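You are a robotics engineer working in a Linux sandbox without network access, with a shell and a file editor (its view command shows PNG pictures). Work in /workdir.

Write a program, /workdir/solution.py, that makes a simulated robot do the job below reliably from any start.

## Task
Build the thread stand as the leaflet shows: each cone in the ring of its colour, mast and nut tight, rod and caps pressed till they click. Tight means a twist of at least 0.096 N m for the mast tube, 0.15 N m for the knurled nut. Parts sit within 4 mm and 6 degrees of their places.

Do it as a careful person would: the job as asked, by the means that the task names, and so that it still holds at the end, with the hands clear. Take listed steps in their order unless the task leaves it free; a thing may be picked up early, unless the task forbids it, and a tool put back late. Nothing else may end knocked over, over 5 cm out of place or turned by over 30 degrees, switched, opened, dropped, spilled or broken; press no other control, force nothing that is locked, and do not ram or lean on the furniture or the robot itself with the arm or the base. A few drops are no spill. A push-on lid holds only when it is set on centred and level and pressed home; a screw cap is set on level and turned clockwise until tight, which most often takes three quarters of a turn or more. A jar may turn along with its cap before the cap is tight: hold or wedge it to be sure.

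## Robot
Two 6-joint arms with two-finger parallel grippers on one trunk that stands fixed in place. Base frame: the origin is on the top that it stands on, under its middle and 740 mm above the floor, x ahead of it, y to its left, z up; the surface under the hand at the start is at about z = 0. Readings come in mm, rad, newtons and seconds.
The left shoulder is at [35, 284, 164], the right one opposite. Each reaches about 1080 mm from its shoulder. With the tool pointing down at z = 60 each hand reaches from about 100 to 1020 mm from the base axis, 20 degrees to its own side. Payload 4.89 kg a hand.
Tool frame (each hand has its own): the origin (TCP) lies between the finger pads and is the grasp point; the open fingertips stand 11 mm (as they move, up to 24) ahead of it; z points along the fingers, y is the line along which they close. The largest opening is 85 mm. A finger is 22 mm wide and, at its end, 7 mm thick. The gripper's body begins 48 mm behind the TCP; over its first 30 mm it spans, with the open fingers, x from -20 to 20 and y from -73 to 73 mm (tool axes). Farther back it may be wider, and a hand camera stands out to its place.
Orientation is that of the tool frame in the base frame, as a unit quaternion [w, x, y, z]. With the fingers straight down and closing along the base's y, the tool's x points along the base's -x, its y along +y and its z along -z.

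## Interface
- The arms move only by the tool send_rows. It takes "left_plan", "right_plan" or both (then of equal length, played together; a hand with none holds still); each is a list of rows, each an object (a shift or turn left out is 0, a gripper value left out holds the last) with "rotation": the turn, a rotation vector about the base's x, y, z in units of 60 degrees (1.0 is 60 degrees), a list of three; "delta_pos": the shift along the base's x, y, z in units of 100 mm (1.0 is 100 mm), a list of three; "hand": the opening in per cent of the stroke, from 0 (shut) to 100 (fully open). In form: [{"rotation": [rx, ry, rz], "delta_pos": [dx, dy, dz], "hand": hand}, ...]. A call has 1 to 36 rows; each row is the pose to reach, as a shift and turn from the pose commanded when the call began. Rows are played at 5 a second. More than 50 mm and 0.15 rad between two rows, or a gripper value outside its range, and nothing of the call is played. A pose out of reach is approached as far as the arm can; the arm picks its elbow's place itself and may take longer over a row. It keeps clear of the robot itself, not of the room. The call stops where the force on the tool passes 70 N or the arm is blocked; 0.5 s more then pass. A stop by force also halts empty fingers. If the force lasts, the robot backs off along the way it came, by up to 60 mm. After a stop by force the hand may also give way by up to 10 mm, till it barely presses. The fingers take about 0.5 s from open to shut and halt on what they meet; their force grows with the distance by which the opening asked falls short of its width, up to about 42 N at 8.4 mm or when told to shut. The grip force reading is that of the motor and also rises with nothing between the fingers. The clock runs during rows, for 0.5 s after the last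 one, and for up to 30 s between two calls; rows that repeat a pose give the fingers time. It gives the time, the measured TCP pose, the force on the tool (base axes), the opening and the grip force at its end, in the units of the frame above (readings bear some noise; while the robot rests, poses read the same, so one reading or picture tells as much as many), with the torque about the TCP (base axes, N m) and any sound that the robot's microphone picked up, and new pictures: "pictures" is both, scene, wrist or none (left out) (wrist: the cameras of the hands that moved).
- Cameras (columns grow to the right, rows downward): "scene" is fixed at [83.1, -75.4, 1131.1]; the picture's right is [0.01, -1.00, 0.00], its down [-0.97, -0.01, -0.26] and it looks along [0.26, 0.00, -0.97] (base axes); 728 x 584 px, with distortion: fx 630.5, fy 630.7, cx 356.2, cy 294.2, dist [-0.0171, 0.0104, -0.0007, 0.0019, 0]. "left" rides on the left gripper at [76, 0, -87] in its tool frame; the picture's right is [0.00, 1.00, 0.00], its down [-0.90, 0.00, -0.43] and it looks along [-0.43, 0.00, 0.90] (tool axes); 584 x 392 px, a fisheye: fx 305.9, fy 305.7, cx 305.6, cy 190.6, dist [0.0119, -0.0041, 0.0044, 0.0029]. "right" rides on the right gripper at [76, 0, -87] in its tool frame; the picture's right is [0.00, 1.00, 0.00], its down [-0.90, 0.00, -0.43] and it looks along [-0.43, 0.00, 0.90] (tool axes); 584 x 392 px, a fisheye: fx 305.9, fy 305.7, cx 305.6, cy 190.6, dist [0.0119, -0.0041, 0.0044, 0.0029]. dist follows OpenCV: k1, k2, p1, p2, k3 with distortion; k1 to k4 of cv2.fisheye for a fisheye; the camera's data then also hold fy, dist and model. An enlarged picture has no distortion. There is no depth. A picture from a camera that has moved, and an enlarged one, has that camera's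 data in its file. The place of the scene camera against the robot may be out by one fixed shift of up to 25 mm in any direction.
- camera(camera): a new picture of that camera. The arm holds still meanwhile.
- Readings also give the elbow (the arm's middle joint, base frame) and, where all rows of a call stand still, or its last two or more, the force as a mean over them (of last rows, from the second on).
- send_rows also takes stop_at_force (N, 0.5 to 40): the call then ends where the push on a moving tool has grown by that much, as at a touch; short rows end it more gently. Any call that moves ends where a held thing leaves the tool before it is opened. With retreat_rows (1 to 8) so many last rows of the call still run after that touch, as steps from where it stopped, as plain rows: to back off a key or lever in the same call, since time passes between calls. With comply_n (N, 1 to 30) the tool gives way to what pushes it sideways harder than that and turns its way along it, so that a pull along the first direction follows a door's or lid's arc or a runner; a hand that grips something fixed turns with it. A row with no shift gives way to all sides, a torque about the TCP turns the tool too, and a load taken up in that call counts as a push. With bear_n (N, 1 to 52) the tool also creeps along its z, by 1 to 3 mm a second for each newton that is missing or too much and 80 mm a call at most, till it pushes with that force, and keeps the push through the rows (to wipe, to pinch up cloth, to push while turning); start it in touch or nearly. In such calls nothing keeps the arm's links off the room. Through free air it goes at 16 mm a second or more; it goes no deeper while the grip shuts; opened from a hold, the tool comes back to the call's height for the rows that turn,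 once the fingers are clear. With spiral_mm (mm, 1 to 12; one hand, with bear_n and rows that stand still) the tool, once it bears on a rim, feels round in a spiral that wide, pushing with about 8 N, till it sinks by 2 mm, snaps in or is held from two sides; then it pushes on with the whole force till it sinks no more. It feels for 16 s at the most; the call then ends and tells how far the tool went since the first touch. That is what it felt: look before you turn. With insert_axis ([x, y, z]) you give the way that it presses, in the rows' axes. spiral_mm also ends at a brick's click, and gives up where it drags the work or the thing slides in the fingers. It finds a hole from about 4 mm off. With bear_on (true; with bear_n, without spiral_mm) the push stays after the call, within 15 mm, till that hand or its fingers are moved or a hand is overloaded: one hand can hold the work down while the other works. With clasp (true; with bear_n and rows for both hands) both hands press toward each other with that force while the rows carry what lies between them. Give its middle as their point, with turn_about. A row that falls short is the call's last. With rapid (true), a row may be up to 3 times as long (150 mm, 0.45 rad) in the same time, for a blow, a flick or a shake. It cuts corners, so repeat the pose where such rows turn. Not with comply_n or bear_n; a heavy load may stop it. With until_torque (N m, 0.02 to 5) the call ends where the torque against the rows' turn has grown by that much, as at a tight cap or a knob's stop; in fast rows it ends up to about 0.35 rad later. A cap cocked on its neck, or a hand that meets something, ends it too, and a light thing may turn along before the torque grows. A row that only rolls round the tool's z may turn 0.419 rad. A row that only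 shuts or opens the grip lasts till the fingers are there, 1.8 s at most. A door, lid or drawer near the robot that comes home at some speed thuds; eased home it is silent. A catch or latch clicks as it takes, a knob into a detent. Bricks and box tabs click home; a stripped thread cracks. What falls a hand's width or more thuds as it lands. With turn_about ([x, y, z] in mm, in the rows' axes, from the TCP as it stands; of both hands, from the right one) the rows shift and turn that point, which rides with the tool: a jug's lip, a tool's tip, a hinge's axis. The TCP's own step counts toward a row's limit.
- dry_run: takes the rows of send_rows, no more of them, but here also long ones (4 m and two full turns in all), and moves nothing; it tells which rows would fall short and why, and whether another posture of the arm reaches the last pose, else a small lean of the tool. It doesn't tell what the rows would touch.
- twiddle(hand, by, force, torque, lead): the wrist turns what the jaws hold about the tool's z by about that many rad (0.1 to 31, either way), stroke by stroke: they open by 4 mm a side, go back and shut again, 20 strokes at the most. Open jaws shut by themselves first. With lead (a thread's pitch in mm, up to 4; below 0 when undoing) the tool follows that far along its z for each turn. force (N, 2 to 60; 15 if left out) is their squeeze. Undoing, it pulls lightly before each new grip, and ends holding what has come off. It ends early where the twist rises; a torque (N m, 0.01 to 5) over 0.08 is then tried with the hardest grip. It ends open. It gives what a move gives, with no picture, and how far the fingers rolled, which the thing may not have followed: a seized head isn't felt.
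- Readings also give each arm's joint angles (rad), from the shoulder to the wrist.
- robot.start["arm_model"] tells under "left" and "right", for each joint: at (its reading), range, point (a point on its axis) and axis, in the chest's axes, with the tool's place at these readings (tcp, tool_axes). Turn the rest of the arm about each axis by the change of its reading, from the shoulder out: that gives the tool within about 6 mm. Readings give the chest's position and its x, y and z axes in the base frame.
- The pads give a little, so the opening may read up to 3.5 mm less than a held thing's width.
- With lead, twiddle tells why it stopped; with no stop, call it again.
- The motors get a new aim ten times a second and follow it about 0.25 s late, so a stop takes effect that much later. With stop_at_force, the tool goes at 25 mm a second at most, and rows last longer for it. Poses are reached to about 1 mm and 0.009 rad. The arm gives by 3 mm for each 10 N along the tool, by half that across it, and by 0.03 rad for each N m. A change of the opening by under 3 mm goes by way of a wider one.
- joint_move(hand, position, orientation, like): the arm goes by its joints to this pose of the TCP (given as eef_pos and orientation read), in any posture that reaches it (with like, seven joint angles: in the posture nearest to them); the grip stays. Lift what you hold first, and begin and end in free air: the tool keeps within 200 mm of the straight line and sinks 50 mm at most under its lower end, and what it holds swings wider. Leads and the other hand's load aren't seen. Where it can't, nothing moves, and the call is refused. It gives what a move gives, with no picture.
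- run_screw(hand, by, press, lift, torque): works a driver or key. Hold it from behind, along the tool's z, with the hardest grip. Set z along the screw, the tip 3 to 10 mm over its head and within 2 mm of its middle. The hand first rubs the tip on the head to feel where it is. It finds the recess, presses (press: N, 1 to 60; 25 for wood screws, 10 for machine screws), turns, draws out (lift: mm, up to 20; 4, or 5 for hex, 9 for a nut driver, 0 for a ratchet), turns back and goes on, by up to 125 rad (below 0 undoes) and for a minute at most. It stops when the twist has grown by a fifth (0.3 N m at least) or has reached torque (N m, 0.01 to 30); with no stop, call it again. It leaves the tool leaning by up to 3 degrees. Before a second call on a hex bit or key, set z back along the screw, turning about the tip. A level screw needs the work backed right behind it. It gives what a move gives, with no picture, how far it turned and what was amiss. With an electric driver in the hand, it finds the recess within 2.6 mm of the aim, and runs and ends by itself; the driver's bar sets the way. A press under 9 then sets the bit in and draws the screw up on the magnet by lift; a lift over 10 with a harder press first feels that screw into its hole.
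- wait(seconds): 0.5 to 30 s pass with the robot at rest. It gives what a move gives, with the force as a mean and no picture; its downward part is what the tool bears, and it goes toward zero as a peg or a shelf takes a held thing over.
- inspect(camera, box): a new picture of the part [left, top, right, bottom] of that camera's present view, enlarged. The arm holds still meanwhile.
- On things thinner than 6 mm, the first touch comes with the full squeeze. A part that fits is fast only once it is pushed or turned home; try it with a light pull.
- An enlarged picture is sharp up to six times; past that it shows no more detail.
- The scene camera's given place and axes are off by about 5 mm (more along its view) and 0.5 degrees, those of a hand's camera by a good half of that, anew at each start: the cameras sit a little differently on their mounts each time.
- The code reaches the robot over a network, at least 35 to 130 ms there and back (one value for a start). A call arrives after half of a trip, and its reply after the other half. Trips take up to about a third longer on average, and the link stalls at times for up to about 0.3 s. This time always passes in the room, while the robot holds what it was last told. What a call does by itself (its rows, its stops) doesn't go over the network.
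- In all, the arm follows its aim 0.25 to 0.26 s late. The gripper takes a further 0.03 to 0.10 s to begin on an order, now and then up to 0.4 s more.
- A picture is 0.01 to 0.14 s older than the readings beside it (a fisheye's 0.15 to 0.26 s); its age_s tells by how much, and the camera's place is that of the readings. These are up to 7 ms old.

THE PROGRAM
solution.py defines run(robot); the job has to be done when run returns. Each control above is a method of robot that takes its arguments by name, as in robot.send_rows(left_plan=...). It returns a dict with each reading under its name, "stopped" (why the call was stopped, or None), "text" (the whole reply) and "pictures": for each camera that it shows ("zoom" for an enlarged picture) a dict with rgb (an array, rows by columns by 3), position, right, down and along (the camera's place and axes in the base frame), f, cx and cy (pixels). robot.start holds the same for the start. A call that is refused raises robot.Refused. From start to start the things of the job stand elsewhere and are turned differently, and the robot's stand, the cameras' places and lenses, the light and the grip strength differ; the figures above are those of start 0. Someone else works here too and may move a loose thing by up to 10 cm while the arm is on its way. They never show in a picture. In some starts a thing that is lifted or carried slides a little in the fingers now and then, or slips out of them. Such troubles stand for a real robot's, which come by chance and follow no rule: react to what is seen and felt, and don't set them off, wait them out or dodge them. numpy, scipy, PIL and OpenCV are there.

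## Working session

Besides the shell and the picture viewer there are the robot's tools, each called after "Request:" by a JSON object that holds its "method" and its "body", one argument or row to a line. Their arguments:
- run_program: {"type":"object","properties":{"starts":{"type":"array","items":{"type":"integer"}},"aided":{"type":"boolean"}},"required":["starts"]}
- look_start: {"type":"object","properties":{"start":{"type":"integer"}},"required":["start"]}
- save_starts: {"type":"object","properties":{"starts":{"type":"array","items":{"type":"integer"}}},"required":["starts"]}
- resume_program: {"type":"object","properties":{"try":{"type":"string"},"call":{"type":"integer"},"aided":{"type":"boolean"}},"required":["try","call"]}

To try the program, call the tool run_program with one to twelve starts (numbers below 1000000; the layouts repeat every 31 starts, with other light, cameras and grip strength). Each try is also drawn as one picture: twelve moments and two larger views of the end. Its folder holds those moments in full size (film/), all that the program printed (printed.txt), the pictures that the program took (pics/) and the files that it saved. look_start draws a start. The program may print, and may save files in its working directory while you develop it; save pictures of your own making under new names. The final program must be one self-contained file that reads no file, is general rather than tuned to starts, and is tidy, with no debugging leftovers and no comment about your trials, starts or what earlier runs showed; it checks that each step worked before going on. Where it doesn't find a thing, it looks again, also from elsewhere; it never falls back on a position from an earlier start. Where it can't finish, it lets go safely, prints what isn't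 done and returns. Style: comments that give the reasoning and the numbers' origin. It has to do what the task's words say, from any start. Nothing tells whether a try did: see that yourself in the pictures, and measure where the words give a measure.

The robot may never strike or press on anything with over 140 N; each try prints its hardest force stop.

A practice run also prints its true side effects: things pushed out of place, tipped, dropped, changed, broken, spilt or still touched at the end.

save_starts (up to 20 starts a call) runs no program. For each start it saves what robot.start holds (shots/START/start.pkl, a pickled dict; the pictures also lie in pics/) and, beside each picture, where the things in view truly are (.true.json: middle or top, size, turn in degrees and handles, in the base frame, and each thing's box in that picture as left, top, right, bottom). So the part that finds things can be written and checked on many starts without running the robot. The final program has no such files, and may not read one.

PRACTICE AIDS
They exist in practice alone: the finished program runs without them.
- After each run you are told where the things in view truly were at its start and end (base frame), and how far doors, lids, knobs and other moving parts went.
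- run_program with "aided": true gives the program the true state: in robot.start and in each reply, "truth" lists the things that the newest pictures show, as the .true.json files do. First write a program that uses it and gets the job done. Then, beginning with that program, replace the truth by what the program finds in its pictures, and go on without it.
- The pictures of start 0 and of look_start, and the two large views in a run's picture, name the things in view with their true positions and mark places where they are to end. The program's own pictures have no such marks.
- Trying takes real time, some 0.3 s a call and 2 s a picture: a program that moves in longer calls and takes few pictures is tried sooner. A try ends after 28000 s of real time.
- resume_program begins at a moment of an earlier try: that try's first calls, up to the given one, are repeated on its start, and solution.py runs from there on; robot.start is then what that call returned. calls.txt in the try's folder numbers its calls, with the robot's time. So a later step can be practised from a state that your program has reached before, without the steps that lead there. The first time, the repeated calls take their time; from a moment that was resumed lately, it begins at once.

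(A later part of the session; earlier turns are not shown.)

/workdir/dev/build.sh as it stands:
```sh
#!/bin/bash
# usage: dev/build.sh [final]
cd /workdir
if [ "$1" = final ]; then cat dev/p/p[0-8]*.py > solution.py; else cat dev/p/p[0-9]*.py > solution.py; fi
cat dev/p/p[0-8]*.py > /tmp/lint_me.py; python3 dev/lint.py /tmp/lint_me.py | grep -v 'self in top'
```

```bash
cd /workdir; cat dev/p/p8_builder*
```

```text
# ------------------------------------------------------------------- the assembly

# Pitch, the most turns it can take, the twist that has to be felt and that of a last tug. The task wants
# 0.096 and 0.15 N m, and readings scatter by 0.025. The mast's tug is the harder, as it has to bear the nut's.
Thread = namedtuple('Thread', 'pitch turns twist tug')
THREADS = {MAST: Thread(1.25, 6, 0.17, 0.24), NUT: Thread(1.0, 10, 0.19, 0.2)}
PRESSED = (CAP, ROD)
SQUARE = 0.06  # a part that leans less than this in the fingers can be turned by the wrist


class Builder(Handler):
    """Puts the parts on the stand, one after the other."""

    def __init__(self, robot):
        super().__init__(robot)
        self.under_way = None  # (hand, kind, place) of a part that may be on its pin but is not yet checked
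        self.fast = False  # whether that part has clicked or come tight
        self.to_do = list(ORDER)

    @property
    def clicked(self):
        """Whether the latest cap or rod was heard to click, and not to pop out again."""
        return bool(self.sounds) and self.sounds[-1] != 'pop'

    def askew(self, axes):
        """The turn that brings the eyelets of a guide with these axes over the spindles."""
        return wrap(turn_of(self.stand.pose[:3, :3] @ axes.T)[2], GUIDE.period)

    def line_up(self, hand):
        """Measure part and pin from close by. Returns the place, and the tool pose that sets the foot on the pin."""
        kind, just_seen = hand.held, False
        for _ in range(4):
            seating = self.replan(self.plan_seating, hand, self.obstacles())
            if seating is None:
                raise Trouble(f'the {kind.name} cannot be fitted as it is held')
            self.travel(hand, seating.hover)
            self.measure_hold(hand, self.side_views(hand))
            top = self.stand.at(seating.place, SEATS[kind].pin)[:3, 3]
            view = hand.picture(with_margin(np.vstack([*carry(self.stand.pose, RINGS), top]), 12))
            if not (self.measure_stand(hand, view) or just_seen):
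                # If it is found where it was, it only does not show past the held part.
                before = self.stand.pose
                self.find_stand(hand)
                just_seen = norm(self.stand.pose[:3, 3] - before[:3, 3]) < 3
                continue
            held = (hand.aim @ hand.hold)[:3, :3]
            turn = swing(held[:, 2], UP)
            if kind is NUT and hand.hold[2, 2] < -np.cos(SQUARE):  # it is about the tool's axis that it will be turned
                turn = swing(-hand.aim[:3, 2], UP)
            if kind is GUIDE:  # it ends up about a degree farther anticlockwise once the nut is tight
                turn = about(2, self.askew(turn @ held) - 0.02) @ turn
            if norm(turn_of(turn)) < 0.1:
                top, tool = self.measure_pin(hand, seating.place), frame(axes=turn) @ hand.aim
                return seating.place, shifted(tool, top - (tool @ hand.hold)[:3, 3])
        raise Trouble(f'the {kind.name} and its pin do not come into line')

    def measure_pin(self, hand, place, view=None):
        """The top of the pin for the held part, from an enlarged picture of that end if it shows."""
        kind = hand.held
        top = self.stand.at(place, SEATS[kind].pin)
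        if kind is MAST or kind in CONES.values():  # the stud is level with the rings; a cone's mouth is wide
            return top[:3, 3]
        shape = {ROD: MAST, GUIDE: ROD, NUT: ROD}.get(kind, SPINDLE_TIP)
        prior = top if shape is SPINDLE_TIP else self.stand.at(place, SEATS[shape].home)
        view = view or hand.picture(with_margin(top[None, :3, 3] - 8 * UP, 22))
        screens = self.screens(hand)
        pose = fit(shape, [view], prior, (2.5, 1.5, 1, 0.6), prior, (1, 1, 0.4, 0.005, 0.005, 0.01), solids=screens)
        return (pose @ np.linalg.inv(prior) @ top if support(shape, view, pose, screens)[0] > 0.6 else top)[:3, 3]

    def sight_foot(self, hand):
        """Where the rod's foot stands on the mast, from the mouth's middle; None if it does not show.

        The foot's near rim is known by the dark shadow that hugs it.
        """
        view = hand.picture(with_margin(hand.foot[None], 18))
        mouth = self.measure_pin(hand, Stand.CENTRE, view)
        rim = circle(40)[circle(40) @ (view.eye - mouth) > 0]
        places = level_grid(view.on_level(view.project(hand.foot), mouth[2])[:2], (5, 5), 0.2, mouth[2]).reshape(-1, 3)
        inside, outside = [log_colours(view.colours(places[:, None] + radius * rim)).mean(-1) for radius in (3.6, 4.4)]
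        scores = np.clip((inside - outside) / 0.25, -1, 1).mean(1)
        foot = places[np.argmax(scores)]
        if scores.max() < 0.5 or not view.sees(foot + 5 * rim).all():
            return None
        tool = hand.pose_in(view)
        rod = tool @ hand.hold
        rod = turned_about(rod, tool[:3, 3], swing(rod[:3, 3] - tool[:3, 3], foot - tool[:3, 3]))
        hand.hold = np.linalg.inv(tool) @ frame(foot, rod[:3, :3])
        return foot - mouth

    def touch(self, hand, tool, offset):
        """Come down lightly at an offset from a pose; returns the offset at the end, and whether it touched."""
        seat = SEATS[hand.held]
        hand.line(shifted(tool, offset + 6 * UP), step=20)
        hand.rest()
        touched = hand.line(shifted(tool, offset - min(seat.pin - seat.touch + 4, 12) * UP), step=3, stop_at_force=4)
        return hand.pose[:3, 3] - tool[:3, 3], touched

    def peck(self, hand, tool, tries):
        """Feel for the pin with light touches; a sideways rub would push or tip the loose base.

        The hole catches within about 1.1 mm. Each miss makes the places round it less likely.
        """
        kind, seat = hand.held, SEATS[hand.held]
        offsets = level_grid((0, 0), (4, 4), 0.25, 0).reshape(-1, 3)
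        belief = (1 + (norm(offsets) / 1.5) ** 2) ** -2

        def catches(misses):
            return np.exp(-(norm(misses[..., :2]) / 1.1) ** 4)

        def misjudged(offset, guess):
            """The rod pivots a little in the fingers at each miss, so its foot is looked at each time."""
            seen = self.sight_foot(hand) if kind is ROD else None
            return guess if seen is None else offset - seen

        if kind in (MAST, ROD, NUT):
            # A touch beside the hole first tells the exact height. The camera sees the part obliquely,
            # so each mm that it has misjudged goes with a share of that along the tool's x.
            offset, touched = self.touch(hand, tool, 4.5 * tool[:3, 1])
            if not touched:
                return False
            slant = UP + (0.2 if kind is ROD else 0.7) * tool[:3, 0] * [1, 1, 0]
            tool = shifted(tool, misjudged(offset, offset[2] * slant))
            hand.shift(5 * UP)
        for _ in range(tries):
            offset, _ = self.touch(hand, tool, offsets[np.argmax(catches(offsets[:, None] - offsets) @ belief)])
            if -offset[2] > min(5, (seat.pin - seat.touch) / 2):
                return True
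            sideways = hand.force * [1, 1, 0]
            error = misjudged(offset, 0.0)
            tool, offset = shifted(tool, error), offset - error
            belief *= 1 - 0.85 * catches(offsets - offset)
            if norm(sideways) > 2.5:  # the pin's bevel has caught the hole's edge, and shows the way
                belief += 3 * belief.max() * catches(offsets - offset - 0.5 * unit(sideways))
            hand.shift(5 * UP)
        return False

    def feed(self, hand):
        """Get the held part started on its pin."""
        kind = hand.held
        for tries in (4, 10, 16):
            place, tool = self.line_up(hand)
            above = shifted(tool, UP * (hand.aim[2, 3] - tool[2, 3]))
            hand.line(above, step=25)
            self.under_way, self.fast = (hand, kind, place), False
            if kind in PRESSED:
                self.sounds.clear()
            self.stand.on_pins.append((kind, place))
            if self.peck(hand, tool, tries):
                return
            hand.line(above, step=25)
            self.forget()
        raise Trouble(f'the {kind.name} does not go on its pin')

    def forget(self):
        self.stand.on_pins.remove(self.under_way[1:])
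        self.under_way = None

    def lower(self, hand):
        """Take the part down its pin until it meets its seat, or as far as the hand can go."""
        kind = hand.held
        way = self.stand.pose[2, 3] + SEATS[kind].touch - (hand.aim @ hand.hold)[2, 3]
        goal = shifted(hand.aim, UP * min(way, 0))
        goal[2, 3] = release_height(kind, goal)
        for force in (5, 8, 12):
            touched = hand.line(goal if kind in (PAD, HOLDER) else shifted(goal, -6 * UP), step=4, stop_at_force=force)
            if hand.pose[2, 3] < goal[2, 3] + 3.5 or kind in THREADS:
                break
        else:
            raise Trouble(f'the {kind.name} sticks {hand.pose[2, 3] - goal[2, 3]:.0f} mm short of its seat')
        if kind in (PAD, HOLDER, GUIDE):  # two stop short of their seat, and the third may slide up in the fingers
            touched = touched or self.measure_stand(hand, hand.picture())
        if not (touched or kind in PRESSED and self.clicked):
            raise Trouble(f'the {kind.name} went down beside its pin')

    def press(self, hand):
        """Push, at about 2 N for each mm, until the click or up to 30 N.

        The push is eased but never undone: the least pull would pop the part off again.
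        """
        for push in (5, 4, 4, 4):
            hand.shift(-push * UP, step=2)
            if self.clicked or hand.force[2] > 24:
                break
        hand.shift(UP * max(hand.pose[2, 3] - 2 - hand.aim[2, 3], 0))
        return self.clicked

    def screw(self, hand):
        """Turn the held part until it is tight; False if it is not held squarely enough, or never comes tight."""
        kind, hold = hand.held, hand.hold
        if hold[2, 2] > -np.cos(SQUARE) or abs(carry(hold, UP * GRIPS[kind][0].lowest)[0, 0]) > 3.5:
            return False
        thread, hand.held = THREADS[kind], None
        for _ in range(thread.turns // 2):
            if kind is NUT and not self.clicked:  # the rod has popped out and would turn along
                hand.set_opening(0)
                self.press(hand)
            reply = hand.twiddle(by=4 * np.pi, force=25, torque=thread.twist, lead=thread.pitch)
            if 'torque asked' in (reply['stopped'] or ''):
                hand.twiddle(by=0.4, force=25, torque=thread.tug, lead=thread.pitch)
                return True
        return False

    def secure(self, hand):
        """Bring the held part, which is on its pin, home, and let go of it."""
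        kind = hand.held
        self.lower(hand)
        if kind in PRESSED:
            self.fast = self.press(hand)
        else:
            self.fast = kind not in THREADS or self.screw(hand)
        self.let_go(hand)

    def inspect_seat(self, hand, kind, place):
        """The part as it sits on its pin; None if pictures from three sides do not show it there."""
        seat, bearing = SEATS[kind], None
        play = 2.0 if kind in CONES.values() else 0.5
        spins = sorted(np.arange(-5, 6) * 0.14, key=abs) if kind is GUIDE else [0.0]
        for _ in range(3):
            rings = carry(self.stand.pose, RINGS)
            view = self.look_at(hand, self.stand.part(kind, place).points, 15, 240, 0.4, bearing, rings)
            if not self.measure_stand(hand, view):
                self.find_stand(hand)
            starts = [self.stand.at(place, height) @ frame(axes=about(2, spin))
                      for height in np.arange(seat.home, seat.pin, 6) for spin in spins]
            found = best_fit(kind, [view], starts, (play, play, 3, 0.025, 0.025, 0.1),
                             self.obstacles(without=(kind, place)), good=0.75)
            if found.merit > 0.55:
                return found
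            bearing = np.arctan2(view.axes[1, 2], view.axes[0, 2]) + 2.1
        return None

    def grip_on_pin(self, hand, part):
        grip = GRIPS[part.kind][0]
        count, opening = 4 if part.kind is GUIDE else 16, grip.width + 16
        upright = turned_about(part.pose, carry(part.pose, UP * grip.lowest)[0], swing(part.pose[:3, 2], UP))
        poses = upright @ tool_on(grip, np.arange(count) * 2 * np.pi / count)
        above = shifted(poses, 60 * UP)
        room = self.least_room(hand, [poses, above], opening, self.obstacles() + self.parked(hand.other))
        best = np.argmin(self.effort(hand, poses) + self.strain(hand, poses) + 5 * np.maximum(8 - room, 0))
        self.travel(hand, above[best], opening)
        self.close_on(hand, part, poses[best], grip.width)

    def add(self, kind):
        """One attempt at a step, from wherever the last one left off."""
        if self.under_way is None:
            hand = next((hand for hand in self.hands if hand.held), None)
            if hand and (hand.held is not kind or hand.makeshift is not None):
                self.set_down(hand)
            elif hand and self.setbacks % 2 == 0 and (kind not in (MAST, ROD) or hand.hold[2, 2] > -0.7):
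                self.set_down(hand)  # for a fresh grip; a mast or rod that is held end on cannot be laid down
            if not (hand and hand.held):
                self.seek(kind)
                self.make_room(kind)
                hand = self.fetch(kind)
            self.feed(hand)
            self.secure(hand)
        hand, _, place = self.under_way
        for again in (True, False):
            part = self.inspect_seat(hand, kind, place)
            if part is None:
                self.lose(self.stand.part(kind, place))
                self.forget()
                raise Trouble(f'the {kind.name} is not on its pin')
            # A pad or holder that hangs on its spindle is taken home by the cone.
            too_high = part.pose[2, 3] - self.stand.at(place, SEATS[kind].home)[2, 3]
            if kind in (PAD, HOLDER) or (too_high < 3 and (self.fast or kind is GUIDE or kind in CONES.values())):
                return
            if again:
                self.grip_on_pin(hand, part)
                self.secure(hand)
        raise Trouble(f'the {kind.name} is not home')

    def in_the_way(self, part):
        """Whether a loose part lies over the rings, or stands where an arm's heel has to pass."""
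        on_base = (np.abs(carry(np.linalg.inv(self.stand.pose), part.points)[:, :2]) < 80).all(1).any()
        headings = np.arange(-1.1, 1.2, 0.05)
        return on_base or any(self.heel_gaps(hand, headings, part.solids).min() < 0 for hand in self.hands)

    def make_room(self, kind):
        """Set aside what is in the way; after some setbacks, try without."""
        for _ in range(4 * (self.setbacks < 4)):
            others = [part for part in self.parts if part.kind is not kind]
            if not any(self.set_aside(part) for part in others if self.in_the_way(part)):
                break

    def recover(self):
        """After a setback, bring the hands up into free air."""
        for hand in self.hands:
            slipped, hand.slipped = hand.slipped, None
            if slipped:
                if not self.under_way:  # else it is looked for on its pin first
                    self.lose(slipped)
                hand.set_opening(min(hand.width + LET_GO, WIDEST))
            if self.under_way and hand.held:
                rise = self.stand.top() + 20 - hand.foot[2]
                if hand.shift(rise * UP, step=5, stop_at_force=7):  # it is fast on its pin
                    self.let_go(hand)
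                else:
                    self.forget()
            self.rise(hand)

    def persist(self, step, *arguments):
        """Attempt a step until it works. A picture or a plan too poor to compute with is a setback like any other."""
        self.barred = []
        for self.setbacks in range(12):
            try:
                if self.setbacks:
                    self.recover()
                return step(*arguments)
            except (Trouble, ValueError, LookupError, cv2.error) as trouble:
                print(f'setback: {trouble}')
        raise Trouble('twelve attempts failed')

    def next_kind(self):
        """The leaflet's order. It leaves the cones free: those in the way go first, lying ones last."""
        cones = [part for part in self.parts if part.kind in CONES.values() and part.kind in self.to_do]
        if self.to_do[0] in CONES.values() and cones:
            return max(cones, key=lambda part: round(part.pose[2, 2]) + self.in_the_way(part)).kind
        return self.to_do[0]

    def align_guide(self, hand):
        """The nut may have dragged the guide round and clamped it askew.

        Undoing the nut would unscrew the mast. Instead the rod, with guide and nut
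        on it, is drawn out of its click (at about 8 N), turned and pressed home again.
        """
        for _ in range(4):
            guide = self.inspect_seat(hand, GUIDE, Stand.CENTRE)
            if guide is None:
                break
            askew = self.askew(guide.pose[:3, :3])
            if abs(askew) < np.radians(5) and self.clicked:  # 6 degrees are allowed; a picture tells it to 0.5
                return
            self.grip_on_pin(hand, self.stand.part(NUT, Stand.CENTRE))
            try:
                for _ in range(6):
                    if self.clicked:
                        hand.shift(2 * UP)
                        hand.rest()
                if not self.clicked:
                    hand.line(turned_about(hand.aim, hand.foot, about(2, askew)))
                    self.press(hand)
            finally:
                if hand.held:
                    self.let_go(hand)
        raise Trouble('the guide is not fixed with its eyelets over the spindles')

    def build(self):
        self.persist(self.survey, self.persist(self.look_round))
        while self.to_do:
            kind = self.next_kind()
            self.persist(self.add, kind)
            (hand, _, _), self.under_way = self.under_way, None
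            self.to_do.remove(kind)
            print(f'{kind.name} is in place')
        self.persist(self.align_guide, hand)

    def withdraw(self):
        """Put down what is still held, at the last resort right where it is, and fold the arms away."""
        def unload(hand):
            self.recover()
            if hand.held and self.setbacks < 5:
                self.set_down(hand)
            elif hand.held:
                hand.shift(-hand.foot[2] * UP, step=5, stop_at_force=5)
                self.let_go(hand)

        steps = [(unload, hand) for hand in self.hands] + [(self.park, hand, OUTWARD) for hand in self.hands]
        for step, hand, *rest in steps:
            try:
                self.persist(step, hand, *rest)
            except Trouble as trouble:
                print(f'The {hand.name} hand could not withdraw: {trouble}.')


def run(robot):
    builder = Builder(robot)
    try:
        builder.build()
        print('The thread stand is built.')
    except Trouble as trouble:
        print(f'Stopped: {trouble}. Not in place:', ', '.join(kind.name for kind in builder.to_do) or 'guide')
    if builder.stand:
        builder.withdraw()
```

```bash
cd /workdir; diff dev/p_030/p8_builder* dev/p/p8_builder*; for s in 215 216 219 222 224; do echo == $s; head -c 1200 runs/035_start$s/printed.txt; done
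```

```text
37c37
<             self.measure_hold(hand)
---
>             self.measure_hold(hand, self.side_views(hand))
57c57
<     def measure_pin(self, hand, place):
---
>     def measure_pin(self, hand, place, view=None):
65c65
<         view = hand.picture(with_margin(top[None, :3, 3] - 8 * UP, 22))
---
>         view = view or hand.picture(with_margin(top[None, :3, 3] - 8 * UP, 22))
70,71c70,91
<     def touch(self, hand, tool):
<         """Come down lightly from just above a pose; returns the shift from that pose at the touch."""
---
>     def sight_foot(self, hand):
>         """Where the rod's foot stands on the mast, from the mouth's middle; None if it does not show.
> 
>         The foot's near rim is known by the dark shadow that hugs it.
>         """
>         view = hand.picture(with_margin(hand.foot[None], 18))
>         mouth = self.measure_pin(hand, Stand.CENTRE, view)
>         rim = circle(40)[circle(40) @ (view.eye - mouth) > 0]
>         places = level_grid(view.on_level(view.project(hand.foot), mouth[2])[:2], (5, 5), 0.2, mouth[2]).reshape(-1, 3)
>         inside, outside = [log_colours(view.colours(places[:, None] + radius * rim)).mean(-1) for radius in (3.6, 4.4)]
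>         scores = np.clip((inside - outside) / 0.25, -1, 1).mean(1)
>         foot = places[np.argmax(scores)]
>         if scores.max() < 0.5 or not view.sees(foot + 5 * rim).all():
>             return None
>         tool = hand.pose_in(view)
>         rod = tool @ hand.hold
>         rod = turned_about(rod, tool[:3, 3], swing(rod[:3, 3] - tool[:3, 3], foot - tool[:3, 3]))
>         hand.hold = np.linalg.inv(tool) @ frame(foot, rod[:3, :3])
>         return foot - mouth
> 
>     def touch(self, hand, tool, offset):
>         """Come down lightly at an offset from a pose; returns the offset at the end, and whether it touched."""
73c93
<         hand.line(shifted(tool, 6 * UP), step=20)
---
>         hand.line(shifted(tool, offset + 6 * UP), step=20)
75,76c95,96
<         hand.line(shifted(tool, -min(seat.pin - seat.touch + 4, 12) * UP), step=3, stop_at_force=4)
<         return hand.pose[:3, 3] - tool[:3, 3]
---
>         touched = hand.line(shifted(tool, offset - min(seat.pin - seat.touch + 4, 12) * UP), step=3, stop_at_force=4)
>         return hand.pose[:3, 3] - tool[:3, 3], touched
83c103
<         seat = SEATS[hand.held]
---
>         kind, seat = hand.held, SEATS[hand.held]
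90c110,115
<         if hand.held in (MAST, ROD, NUT):
---
>         def misjudged(offset, guess):
>             """The rod pivots a little in the fingers at each miss, so its foot is looked at each time."""
>             seen = self.sight_foot(hand) if kind is ROD else None
>             return guess if seen is None else offset - seen
> 
>         if kind in (MAST, ROD, NUT):
92,94c117,119
<             # so each mm that it has misjudged goes with 0.7 mm along the tool's x.
<             error = self.touch(hand, shifted(tool, 4.5 * tool[:3, 1]))[2]
<             if error < -6.5:
---
>             # so each mm that it has misjudged goes with a share of that along the tool's x.
>             offset, touched = self.touch(hand, tool, 4.5 * tool[:3, 1])
>             if not touched:
96c121,122
<             tool = shifted(tool, error * (UP + 0.7 * tool[:3, 0] * [1, 1, 0]))
---
>             slant = UP + (0.2 if kind is ROD else 0.7) * tool[:3, 0] * [1, 1, 0]
>             tool = shifted(tool, misjudged(offset, offset[2] * slant))
99,100c125
<             offset = offsets[np.argmax(catches(offsets[:, None] - offsets) @ belief)]
<             offset = offset + self.touch(hand, shifted(tool, offset))
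---
>             offset, _ = self.touch(hand, tool, offsets[np.argmax(catches(offsets[:, None] - offsets) @ belief)])
103d127
<             belief *= 1 - 0.85 * catches(offsets - offset)
104a129,131
>             error = misjudged(offset, 0.0)
>             tool, offset = shifted(tool, error), offset - error
>             belief *= 1 - 0.85 * catches(offsets - offset)
220,221c247
<             start_afresh = self.setbacks % 2 == 0 and kind not in (MAST, ROD)
<             if hand and (hand.held is not kind or hand.makeshift is not None or start_afresh):
---
>             if hand and (hand.held is not kind or hand.makeshift is not None):
222a249,250
>             elif hand and self.setbacks % 2 == 0 and (kind not in (MAST, ROD) or hand.hold[2, 2] > -0.7):
>                 self.set_down(hand)  # for a fresh grip; a mast or rod that is held end on cannot be laid down
274a303
>         """Attempt a step until it works. A picture or a plan too poor to compute with is a setback like any other."""
276c305
<         for self.setbacks in range(9):
---
>         for self.setbacks in range(12):
281c310
<             except Trouble as trouble:
---
>             except (Trouble, ValueError, LookupError, cv2.error) as trouble:
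283c312
<         raise Trouble('nine attempts failed')
---
>         raise Trouble('twelve attempts failed')
== 215
mast is in place
pad is in place
pad is in place
pad is in place
pad is in place
setback: the pad is no longer where it was
holder is in place
holder is in place
holder is in place
holder is in place
yellow cone is in place
red cone is in place
teal cone is in place
purple cone is in place
cap is in place
cap is in place
cap is in place
cap is in place
setback: the rod went down beside its pin
setback: the rod is not to be made out in the fingers
setback: the rod is not to be made out in the fingers
setback: the rod is not to be made out in the fingers
setback: the rod is not to be made out in the fingers
setback: the rod is not to be made out in the fingers
setback: the rod is not to be made out in the fingers
setback: the rod is not to be made out in the fingers
setback: the rod is not to be made out in the fingers
setback: the rod is not to be made out in the fingers
setback: the rod is not to be made out in the fingers
setback: the rod is not to be made out in the fingers
Stopped: twelve attempts failed. Not in place: rod, guide, nut
setback: there is no room to set the rod down
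== 216
mast is in place
setback: the fingers shut to 48 mm, not on the pad
pad is in place
setback: the pad slipped out of the fingers
setback: the pad is no longer where it was
pad is in place
pad is in place
setback: the pad is no longer where it was
pad is in place
holder is in place
holder is in place
holder is in place
holder is in place
red cone is in place
purple cone is in place
teal cone is in place
yellow cone is in place
cap is in place
cap is in place
cap is in place
cap is in place
setback: the rod went down beside its pin
setback: the rod sticks 5 mm short of its seat
rod is in place
guide is in place
nut is in place
The thread stand is built.
== 219
mast is in place
pad is in place
pad is in place
pad is in place
pad is in place
holder is in place
holder is in place
holder is in place
holder is in place
red cone is in place
teal cone is in place
yellow cone is in place
purple cone is in place
cap is in place
cap is in place
cap is in place
cap is in place
setback: the rod went down beside its pin
setback: the rod went down beside its pin
setback: the rod is not to be made out in the fingers
setback: the rod is not to be made out in the fingers
setback: the rod is not to be made out in the fingers
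setback: the rod is not to be made out in the fingers
setback: the rod is not to be made out in the fingers
setback: the rod is not to be made out in the fingers
setback: the rod is not to be made out in the fingers
setback: the rod is not to be made out in the fingers
setback: the rod is not to be made out in the fingers
setback: the rod is not to be made out in the fingers
Stopped: twelve attempts failed. Not in place: rod, guide, nut
setback: there is no room to set the rod down
setback: there is no room to set the rod down
setback: there is no room to set the rod down
== 222
mast is in place
pad is in place
pad is in place
pad is in place
pad is in place
holder is in place
holder is in place
holder is in place
holder is in place
purple cone is in place
yellow cone is in place
red cone is in place
teal cone is in place
cap is in place
cap is in place
cap is in place
cap is in place
setback: the rod went down beside its pin
setback: the rod went down beside its pin
setback: the rod is not to be made out in the fingers
setback: the rod is not to be made out in the fingers
setback: the rod is not to be made out in the fingers
setback: the rod is not to be made out in the fingers
setback: the rod is not to be made out in the fingers
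setback: the rod is not to be made out in the fingers
setback: the rod is not to be made out in the fingers
setback: the rod is not to be made out in the fingers
setback: the rod is not to be made out in the fingers
setback: the rod does not go on its pin
Stopped: twelve attempts failed. Not in place: rod, guide, nut
setback: there is no room to set the rod down
setback: there is no room to set the rod down
setback: there is no room to set the rod down
setback: there is no room to set the rod down
setback: there is no room to se== 224
setback: the mast slipped out of the fingers
setback: the mast is not on its pin
mast is in place
pad is in place
setback: the fingers shut to 49 mm, not on the pad
pad is in place
pad is in place
pad is in place
holder is in place
holder is in place
holder is in place
holder is in place
yellow cone is in place
purple cone is in place
red cone is in place
teal cone is in place
cap is in place
cap is in place
cap is in place
cap is in place
setback: the rod slipped out of the fingers
setback: the rod went down beside its pin
rod is in place
guide is in place
nut is in place
The thread stand is built.
```

```bash
cd /workdir; ls runs/035_start215/ ; wc -l runs/035_start215/calls.txt; ls runs/035_start215/pics | wc -l; ls runs/035_start215/pics | tail -5; head -c 1500 runs/035_start215/calls.txt; echo; grep -n -i "click" runs/035_start215/calls.txt | cut -c1-200; cat dev/pecks.py; cat dev/x10.py; cat dev/resume.py
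```

```text
calls.txt
film
film.png
pics
printed.txt
solution.py
1035 runs/035_start215/calls.txt
422
994_zoom.png
995_zoom.json
995_zoom.png
996_zoom.json
996_zoom.png
1 5.0 s send_rows
2 6.0 s wait
3 6.1 s camera
4 11.3 s send_rows
5 12.4 s send_rows
6 13.5 s wait
7 13.6 s camera
8 17.8 s send_rows
9 18.8 s wait
10 19.9 s wait
11 20.0 s camera
12 25.2 s send_rows
13 26.1 s send_rows
14 27.2 s wait
15 27.3 s camera
16 30.9 s dry_run
17 34.3 s send_rows
18 34.5 s dry_run
19 36.9 s send_rows
20 37.9 s wait
21 38.0 s inspect
22 39.0 s dry_run
23 40.8 s send_rows
24 41.8 s wait
25 41.9 s inspect
26 42.1 s dry_run
27 44.5 s send_rows
28 45.5 s wait
29 45.6 s inspect
30 45.8 s dry_run
31 47.5 s send_rows
32 48.6 s wait
33 48.7 s inspect
34 48.9 s dry_run
35 52.1 s send_rows
36 53.1 s wait
37 54.2 s wait
38 54.3 s inspect
39 54.7 s dry_run
40 59.7 s send_rows
41 59.9 s dry_run
42 63.6 s send_rows
43 64.7 s wait
44 65.8 s wait
45 65.8 s inspect
46 66.9 s dry_run
47 69.5 s send_rows
48 70.5 s wait
49 70.6 s inspect
50 70.8 s dry_run
51 73.0 s send_rows
52 74.0 s wait
53 74.1 s inspect
54 74.3 s dry_run
55 77.1 s send_rows
56 78.1 s wait
57 78.2 s inspect
58 78.4 s dry_run
59 80.4 s send_rows
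60 81.5 s wait
61 81.5 s inspect
62 82.6 s dry_run
63 84.7 s send_rows
64 85.8 s wait
65 85.9 s inspect
66 91.7 s dry_run
67 93.6 s send_rows
68 94.7 s wait
69 95.8 s wait
70 95.8 s inspect
71 99.9 s dry_run
72 102.3 s send_rows
73 103.4 s wait
74 104.4 s wait
75 104.5 s inspect
76 107.4 s dry_run
77 111.4 s send_rows
78 112.5 s wait
79 112.5 s inspect
80 116.6 s dry_run
81 121.6 s send_rows
82 123.8 s send_rows
83 124.0 s dry_run
84 126.4 s send_rows
85 127.4 s
# pecks per kind, and for one kind the touches in the tool's axes relative to the first aim
import sys; sys.path.insert(0,'/workdir/dev')
from sn import *
import re,collections
from scipy.spatial.transform import Rotation as R
N=collections.defaultdict(list); want=sys.argv[1]
for d in sorted(sum((glob.glob(f'/workdir/runs/{r}_*') for r in sys.argv[2:]),[])):
    L=open(d+'/out.txt').read().splitlines(); calls=None; T=[]
    for l in L:
        if ' measure_hold ' in l: mh=l
        if ' measure_pin ' in l: T=[]
        m=re.match(r'\[(\d+) \d+s\] line F4 ',l)
        if m: T.append(int(m[1]))
        m=re.match(r'\[(\d+) \d+s\] peck (.*) (True|False) foot-top(\[.*\])',l)
        if m:
            k=m[2].split()[-1]; N[k].append(len(T)-(k in('mast','rod','nut')) if m[3]=='True' else -1)
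            if k==want:
                calls=calls or {c[0]:c for c in many(d+'/calls.pkl')}; c=calls[int(m[1])]; h='left' if 'left_plan' in c[2] else 'right'
                w,x,y,z=c[3][h+'_orientation']; A=R.from_quat([x,y,z,w]).as_matrix(); tool=np.array(c[3][h+'_eef_pos'])-eval(m[4])
                Q=np.array([(np.array(calls[t][3][h+'_eef_pos'])-tool)@A for t in T])
                print(d.split('start')[-1],h[0],m[3][0],'z%.1f'%-Q[0,2],re.search(r'foot(\[.*?\])',mh)[1].replace(' ',''),' '.join('%.1f,%.1f'%tuple(q[:2]) for q in Q[1:]))
for k,v in N.items(): print(k,sorted(collections.Counter(v).items()))


_MAX_SETBACKS = 40
def _run(robot):
    b = Builder(robot)
    b.to_do = [MAST, ROD]
    Builder.make_room = lambda *a: None
    rng = np.random.default_rng(int(11 * robot.start['left_eef_pos'][0]))
    left = {MAST: 1, ROD: 2}
    feed = Builder.feed

    def fed(b, h):
        kind = h.held
        while left[kind]:
            left[kind] -= 1
            b.measure_hold(h)
            goal = b.bench.block(kind.name) + UP * (30 + rng.uniform(4, 60)) + rng.normal(0, 1.6, 3) * [1, 1, 0]
            tools = frame(goal, rotation(rng.normal(0, .04, 3)) @ about(2, np.arange(24) * np.pi / 12)) @ np.linalg.inv(h.hold)
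            room = b.least_room(h, [tools, shifted(tools, 80 * UP)], 40, b.obstacles() + b.parked(h.other))
            if room.max() < 5:
                break
            tool = tools[np.argmin(b.effort(h, tools) + b.strain(h, tools) + 1000 * (room < 5))]
            b.travel(h, shifted(tool, 80 * UP))
            h.line(tool, step=20)
            part, h.held = Part(kind, h.pose @ h.hold), None
            _log('TEST DROP', kind.name, _r(goal - b.bench.block(kind.name)))
            h.set_opening(h.width + 12)
            h.rest()
            b.lose(part)
            b.rise(h)
            b.setbacks = 0
            b.seek(kind)
            h = b.fetch(kind)
        return feed(b, h)
    Builder.feed = fed
    Builder.align_guide = lambda b, h: None
    b.build()
# dev/resume.py RUN CALL body.py : builds solution.py that restores the state of the last snapshot <= CALL and runs body(b)
import sys,subprocess,base64,zlib; sys.path.insert(0,'/workdir/dev')
from sn import *
run,n,body=sys.argv[1],int(sys.argv[2]),sys.argv[3]
s=[s for s in many(rdir(run)+'/snaps.pkl') if s['n']<=n][-1]
start=pickle.load(open(rdir(run)+'/start.pkl','rb'))
pics={h:dict(start['pictures'][h],rgb=np.zeros_like(start['pictures'][h]['rgb'])) for h in ('left','right')}
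readings={}
for c in many(rdir(run)+'/calls.pkl'):
    if c[0]<=n: readings.update({k:v for k,v in c[3].items() if k.startswith(('left_','right_'))})
s={k:s[k] for k in ('hands','bench','stand','parts','to_do','n')}; s.update(trays=trays(s),pics=pics,readings=readings,exact=s['n']==n)
subprocess.run('/workdir/dev/build.sh')
open('/workdir/solution.py','a').write(f'''

import base64 as _b64, zlib as _z
_S = _pickle.loads(_z.decompress(_b64.b64decode({base64.b64encode(zlib.compress(pickle.dumps(s)))!r})))
_TESTS = {{}}


def _true(word):
    return [(t['centre'], t['yaw'], t['tilt']) for t in _G['truth'] or [] if word in t['name']]


{open(body).read()}

def _run(robot):
    robot.start = dict(_S['readings'], **robot.start)
    robot.start['pictures'] = _S['pics']
    _pickle.dump(robot.start, open('start.pkl', 'wb'))
    b = Builder(robot); K = {{k.name: k for k in ORDER}}
    for h in b.hands:
        h.__dict__.update(_S['hands'][h.name]); h.held = h.held and K[h.held]
        if not _S['exact']: h.aim = h.pose
    b.bench = Bench(_S['trays'])
    b.bench.stand = Stand(_S['stand'][0]); b.stand.colours = _S['stand'][1]; b.stand.on_pins = [(K[k], p) for k, p in _S['stand'][2]]
    b.parts = [Part(K[k], p, m) for k, p, m in _S['parts']]; b.to_do = [K[k] for k in _S['to_do']]
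    body(b)


def _inject(robot):
    pass
''')
print('state of call',s['n'])
```

```bash
cd /workdir; grep -n "def side_views" -A70 dev/p/p7a*; cat dev/p/p9_dev*
```

```text
202:    def side_views(self, hand):
203-        """A mast or rod that leans in the fingers points away from their camera: the other hand's has to help."""
204-        part, views = Part(hand.held, hand.pose @ hand.hold), []
205-        if part.kind in (MAST, ROD) and hand.hold[0, 2] > 0.4:
206-            across = hand.pose[:3, 1] * (hand.pose[:3, 1] @ (part.middle - SHOULDER * [1, hand.other.side, 1]))
207-            with contextlib.suppress(Trouble):
208-                views.append(self.look_at(hand.other, part.points, 30, 300, 0.8, np.arctan2(across[1], across[0])))
209-            self.park(hand.other)
210-        return [view for view in views if view.sees(part.points).mean() > 0.5]
211-
212-    def measure_hold(self, hand, side_views=()):
213-        """Find the held part's pose in the fingers; it may have slid, or pivoted between them."""
214-        kind = hand.held
215-
216-        def look(margin=10, slides=(0,), pivots=(0, 0.03), needed=0.6):
217-            view = hand.picture(with_margin(carry(hand.pose @ hand.hold, kind.sparse), margin))
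218-            tool, pinch = hand.pose_in(view), UP * (fingertip(hand.opening) - 6)
219-            moves = np.array(list(itertools.product(slides, slides, np.unique(np.outer(pivots, (-1, 1))))))
220-            starts = [tool @ shifted(turned_about(hand.hold, pinch, about(1, pivot)), (x, 0, z))
221-                      for x, z, pivot in moves[np.argsort(norm(moves * [1, 1, 40]))]]
222-            # Pointing away from the camera, a part shows few edges, and the slit between the fingers mimics those.
223-            shut = arm_balls(hand.side, tool, 0.0)
224-            shown = [edges.lengths @ (view.sees(edges.points) & ~behind(shut, view.eye, edges.points))
225-                     for edges in (kind.edges(view, pose) for pose in starts)]
226-            starts = [pose for pose, length in zip(starts, shown) if length >= 0.6 * shown[0]]
227-            found = best_fit(kind, [*side_views, view], starts, (1.5, 1.5, 1.5, 0.04, 0.04, 0.1))
228-            if found.merit > needed:
229-                hand.hold = np.linalg.inv(tool) @ found.pose
230-            return found.merit
231-
232-        if look() > (0.79 if kind.colour else 0.74):  # bare metal mirrors its background, so its edges are weaker
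233-            return
234-        for pivots, needed in (((0, 0.1, 0.2), 0.6), ((0, 0.35, 0.55, 0.8, 1.1, 1.4), 0.75)):  # far pivots are rare
235-            look(40, (0, -5, 5, -10, 10), pivots, needed)
236-            if look() > 0.6:
237-                return
238-        raise Trouble(f'the {kind.name} is not to be made out in the fingers')
239-
240-


# ======================= development hooks (not part of the final program) =======================
import sys as _sys, pickle as _pickle, time as _time, traceback as _tb
_run = run
_MAX_SETBACKS, _MAX_WALL = 25, 4800
_G = {'n': 0, 't': 0.0, 'truth': None, 'b': None}


def _log(*a):
    print(f"[{_G['n']} {_G['t']:.0f}s]", *a)


def _r(x, d=1):
    return np.round(np.asarray(x, float), d).tolist()


class _Rec:
    def __init__(self, robot):
        self._robot, self.start, self.Refused = robot, robot.start, robot.Refused
        self._f = open('calls.pkl', 'wb')

    def __getattr__(self, name):
        def call(**k):
            _G['n'] += 1
            reply = getattr(self._robot, name)(**k)
            _G['t'] = reply.get('time', _G['t']) or _G['t']
            if name in ('camera', 'inspect'):
                _G['truth'] = reply.get('truth')
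            if reply.get('heard'):
                _log('HEARD', reply['heard'], 'Fz', reply['left_ft_force'][2], reply['right_ft_force'][2])
            if reply.get('stopped') and 'stop_at_force' not in k:
                _log('STOPPED', name, reply['stopped'][:150])
            if name == 'twiddle':
                h = k['hand']
                _log('twiddle', {q: reply.get(q) for q in ('fingers rolled', 'strokes')}, 'z', reply[h + '_eef_pos'][2], 'M', reply[h + '_moment'])
            _pickle.dump((_G['n'], name, k, {q: v for q, v in reply.items() if q not in ('pictures', 'truth')}), self._f)
            self._f.flush()
            return reply
        return call


def _wrap(owner, name, after):
    inner = owner[name] if isinstance(owner, dict) else getattr(owner, name)

    def outer(*a, **k):
        pre = _G['b'] and {h.name: h.hold for h in _G['b'].hands}, _G['b'] and _G['b'].stand and _G['b'].stand.pose
        t0 = _time.process_time()
        result = inner(*a, **k)
        _G['pre'] = pre
        try:
            text = after(result, *a, **k)
        except Exception:
            text = 'LOGERR ' + _tb.format_exc()[-200:]
        if text is not None:
            cpu = _time.process_time() - t0
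            _log(name, text, f'(cpu {cpu:.0f})' if cpu > 4 else '')
        return result
    if isinstance(owner, dict):
        owner[name] = outer
    else:
        setattr(owner, name, outer)


def _tilt(pose):
    return round(float(np.degrees(np.arccos(np.clip(pose[2, 2], -1, 1)))))


def _p(part):
    return part and f'{part.kind.name}{_r(part.middle, 0)} t{_tilt(part.pose)} m{part.merit:.2f}'.replace('.0,', ',').replace('.0]', ']')


def _snap(view, hand, points=None):
    b = _G['b']
    _pickle.dump(dict(n=_G['n'], hand=hand.name, by=[f.name for f in _tb.extract_stack() if f.name not in ('outer', '_snap')][-3:],
                      view={k: v for k, v in view.__dict__.items() if k != 'rgb'}, readings=dict(hand.readings, pictures=None),
                      hands={h.name: dict(aim=h.aim, correction=h.correction, calibrated=h.calibrated, held=h.held and h.held.name, hold=h.hold, width=h.width, mount=h.mount) for h in b.hands},
                      bench=b.bench and dict(middle=b.bench.middle, trays=b.bench.trays), stand=b.stand and (b.stand.pose, b.stand.colours, [(k.name, p) for k, p in b.stand.on_pins]),
                      parts=[(p.kind.name, p.pose, p.merit) for p in b.parts], truth=_G['truth'], to_do=[k.name for k in b.to_do]), _G['f'])
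    _G['f'].flush()


_LAYOUTS = {0: (367.0, -70.0, -90.0), 1: (402.0, -149.0, -177.0), 2: (402.0, 148.0, -80.0), 3: (402.0, 142.0, -97.0), 4: (379.0, -157.0, -10.0), 5: (393.0, 58.0, -83.0), 6: (223.0, 24.0, -179.0), 7: (335.0, -14.0, -92.0), 8: (336.0, 63.0, -90.0), 9: (284.0, -74.0, 78.0), 10: (427.0, -160.0, -91.0), 11: (327.0, 121.0, -175.0), 12: (356.0, 47.0, 169.0), 13: (401.0, 42.0, -84.0), 14: (374.0, 118.0, -93.0), 15: (341.0, 121.0, -91.0), 16: (400.0, 123.0, -101.0), 17: (383.0, 131.0, -145.0), 18: (376.0, 46.0, -95.0), 19: (267.0, -67.0, -161.0), 20: (368.0, -176.0, -91.0), 21: (392.0, -171.0, -87.0), 22: (380.0, -145.0, -94.0), 23: (239.0, 16.0, -98.0), 24: (347.0, -63.0, -89.0), 25: (418.0, -73.0, -6.0), 26: (384.0, 13.0, -97.0), 27: (333.0, -177.0, 171.0), 28: (268.0, 190.0, -90.0), 29: (331.0, 38.0, -93.0), 30: (367.0, 142.0, -97.0)}
_TESTS = {}


def _inject(robot):
    base = [t for t in robot.start.get('truth') or [] if t['name'] == 'thread stand base']
    layout = base and [n for n, v in _LAYOUTS.items() if v == (*base[0]['centre'][:2], base[0]['yaw'])]
    tests = list(_TESTS.get(layout[0], [])) if layout else []
    _log('layout', layout, 'tests', tests)
    play, askew, rng = Hand.play, Builder.askew, np.random.default_rng(int(robot.start['left_eef_pos'][0]))

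    def played(h, poses, opening=None, **k):
        word = h.held and h.held.name.split()[-1]
        if word in tests and _sys._getframe(1).f_code.co_name == 'travel' and len(poses) > 5 and (
                word not in ('pad', 'holder', 'cap', 'cone') or rng.random() < 0.4):
            tests.remove(word)
            count = int(rng.integers(3, min(len(poses), 11)))
            rows = h._rows(poses[:count])
            rows[-2]['hand'] = float(min(100, 100 * (h.width + 22) / WIDEST))
            h._call('send_rows', **{h.name + '_plan': rows})
            h.aim = poses[count - 1]
            _log('TEST DROP', word, _r(h.foot))
            return play(h, h.aim[None], 0)
        return play(h, poses, opening, **k)
    Hand.play = played
    skew = sum(t for t in tests if not isinstance(t, str))
    lower = Builder.lower

    def lowered(b, h):
        lower(b, h)
        if h.held is GUIDE and skew:
            _log('TEST SKEW', skew)
            h.line(turned_about(h.aim, h.foot, about(2, np.radians(skew))))
    Builder.lower = lowered
    screw = Builder.screw

    def screwed(b, h):
        kind = h.held
        ok = screw(b, h)
        if ok and 'probe' in tests:
            def read():
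                r = h._call('wait', seconds=1.5)
                return r[h.name + '_moment'][2], h.joints[5], _r(h.force)
            free = read()
            h.set_opening(0)
            start, base = h.aim, read()
            _log('PROBE', kind.name, 'free', free, 'gripped', base)
            for k in range(1, 14):
                h.line(turned_about(start, start[:3, 3], rotation(start[:3, 2] * 0.012 * k)))
                now = read()
                _log('PROBE cmd', round(0.012 * k, 3), 'roll', round(now[1] - base[1], 3), 'M', round(now[0] - free[0], 3), now[2])
                if abs(now[0] - free[0]) > 0.22:
                    break
            h.set_opening(h.width + 12)
        return ok
    Builder.screw = screwed


def run(robot):
    _sys.stdout = open('out.txt', 'w', buffering=1)
    _G['f'] = open('snaps.pkl', 'wb')
    _pickle.dump(robot.start, open('start.pkl', 'wb'))
    g = globals()
    _inject(robot)
    _wrap(Builder, '__init__', lambda r, b, *a: _G.update(b=b))
    _wrap(Hand, 'picture', _snap)
    _wrap(g, 'fit_base', lambda r, v, p, *a, **k: f'{len(v)}v s{r[1]:.2f} d{_r(r[0][:3, 3] - p[:3, 3])}' + (f' at {_r(r[0][:3, 3])} corr {_r(k["calibrate"].correction * [1, 1, 1, 57, 57, 57])}' if k.get('calibrate') else ''))
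    _wrap(g, 'find_bench', lambda r, *a: str(r and _r(r.trays)))
    _wrap(g, 'best_fit', lambda r, *a, **k: _G.update(merit=r.merit))
    _wrap(Scout, 'take_in', lambda r, *a, **k: '; '.join(map(_p, r)))
    _wrap(Scout, 'search', lambda r, b, *a, **k: 'missing ' + str([q.name for q in dict.fromkeys(ORDER) if b.missing(q)]))
    _wrap(Scout, 'pin_down', lambda r, b, p, *a: f'{_p(r)} d{_r(r.middle - p.middle)}')
    _wrap(Scout, 'measure_hold', lambda r, b, h, sv=(): f"{len(sv)}sv m{_G['merit']:.2f} foot{_r(h.hold[:3, 3])} d{_r(h.hold[:3, 3] - _G['pre'][0][h.name][:3, 3])} axis{_r(57.3 * h.hold[:2, 2])}")
    for _n in ('plan_grasp', 'plan_makeshift'):
      _wrap(Handler, _n, lambda r, b, p, *a: str(r and f'{p.kind.name} {r.hand.name} c{r.cost:.0f} lean{180 - _tilt(r.pose)} open{r.opening:.0f} direct={r.direct}' + ' MAKESHIFT' * r.makeshift))
    _wrap(Handler, 'close_on', lambda r, b, h, p, pose, *a: f'{p.kind.name} w{h.width:.1f} off{_r(h.pose[:3, 3] - pose[:3, 3])} F{_r(h.force)}')
    _wrap(Handler, 'set_down', lambda r, b, h: _p(b.parts[-1]))
    _wrap(Builder, 'measure_pin', lambda r, b, h, place, *a: f'place {place} d{_r(r - b.stand.at(place, SEATS[h.held].pin)[:3, 3])}')
    _wrap(Hand, 'line', lambda r, h, goal, **k: f"F{k['stop_at_force']} {'touch' if r else 'free'} short{_r(h.pose[:3, 3] - goal[:3, 3])} F{_r(h.force)}" + (f' foot z{h.foot[2]:.1f} w{h.opening:.1f}' if h.held else '') if 'stop_at_force' in k else None)
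    _wrap(Hand, 'approach', lambda r, h, goal, f: f"F{f} {'touch' if r else 'free'} short{_r(h.pose[:3, 3] - goal[:3, 3])} F{_r(h.force)}")
    _wrap(Builder, 'peck', lambda r, b, h, tool, *a: f'{h.held.name} {r} foot-top{_r(h.pose[:3, 3] - tool[:3, 3])}')
    _wrap(Builder, 'sight_foot', lambda r, b, h: f'{r if r is None else _r(r @ h.pose[:3, :3])} foot{_r(h.hold[:3, 3])}')
    _wrap(Builder, 'press', lambda r, b, h: str(r))
    _wrap(Hand, 'may_play', lambda r, *a: None if r else 'REFUSED')
    _wrap(Builder, 'screw', lambda r, *a: str(r))
    _wrap(Builder, 'inspect_seat', lambda r, b, h, kind, place: f"{_p(r)} m{_G['merit']:.2f}" + (f' d{_r(r.pose[:3, 3] - b.stand.at(place, SEATS[kind].home)[:3, 3])} yaw{57.3 * turn_of(r.pose[:3, :3] @ b.stand.pose[:3, :3].T)[2]:.1f}' if r else ''))
    t0 = _time.time()
    _recover = Builder.recover

    def recover(b):
        _G['sb'] = _G.get('sb', 0) + 1
        if _G['sb'] > _MAX_SETBACKS or _time.time() - t0 > _MAX_WALL:
            raise RuntimeError('dev limit')
        _recover(b)
    Builder.recover = recover
    _add = Builder.add

    def add(b, kind):
        try:
            return _add(b, kind)
        except Exception as e:
            if not isinstance(e, Trouble):
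                _log('CRASH (caught)', _tb.format_exc())
            raise
    Builder.add = add
    try:
        _run(_Rec(robot))
    except Exception:
        _log('CRASH', _tb.format_exc())
    _log(f'END wall {_time.time() - t0:.0f} cpu {_time.process_time():.0f}')
```

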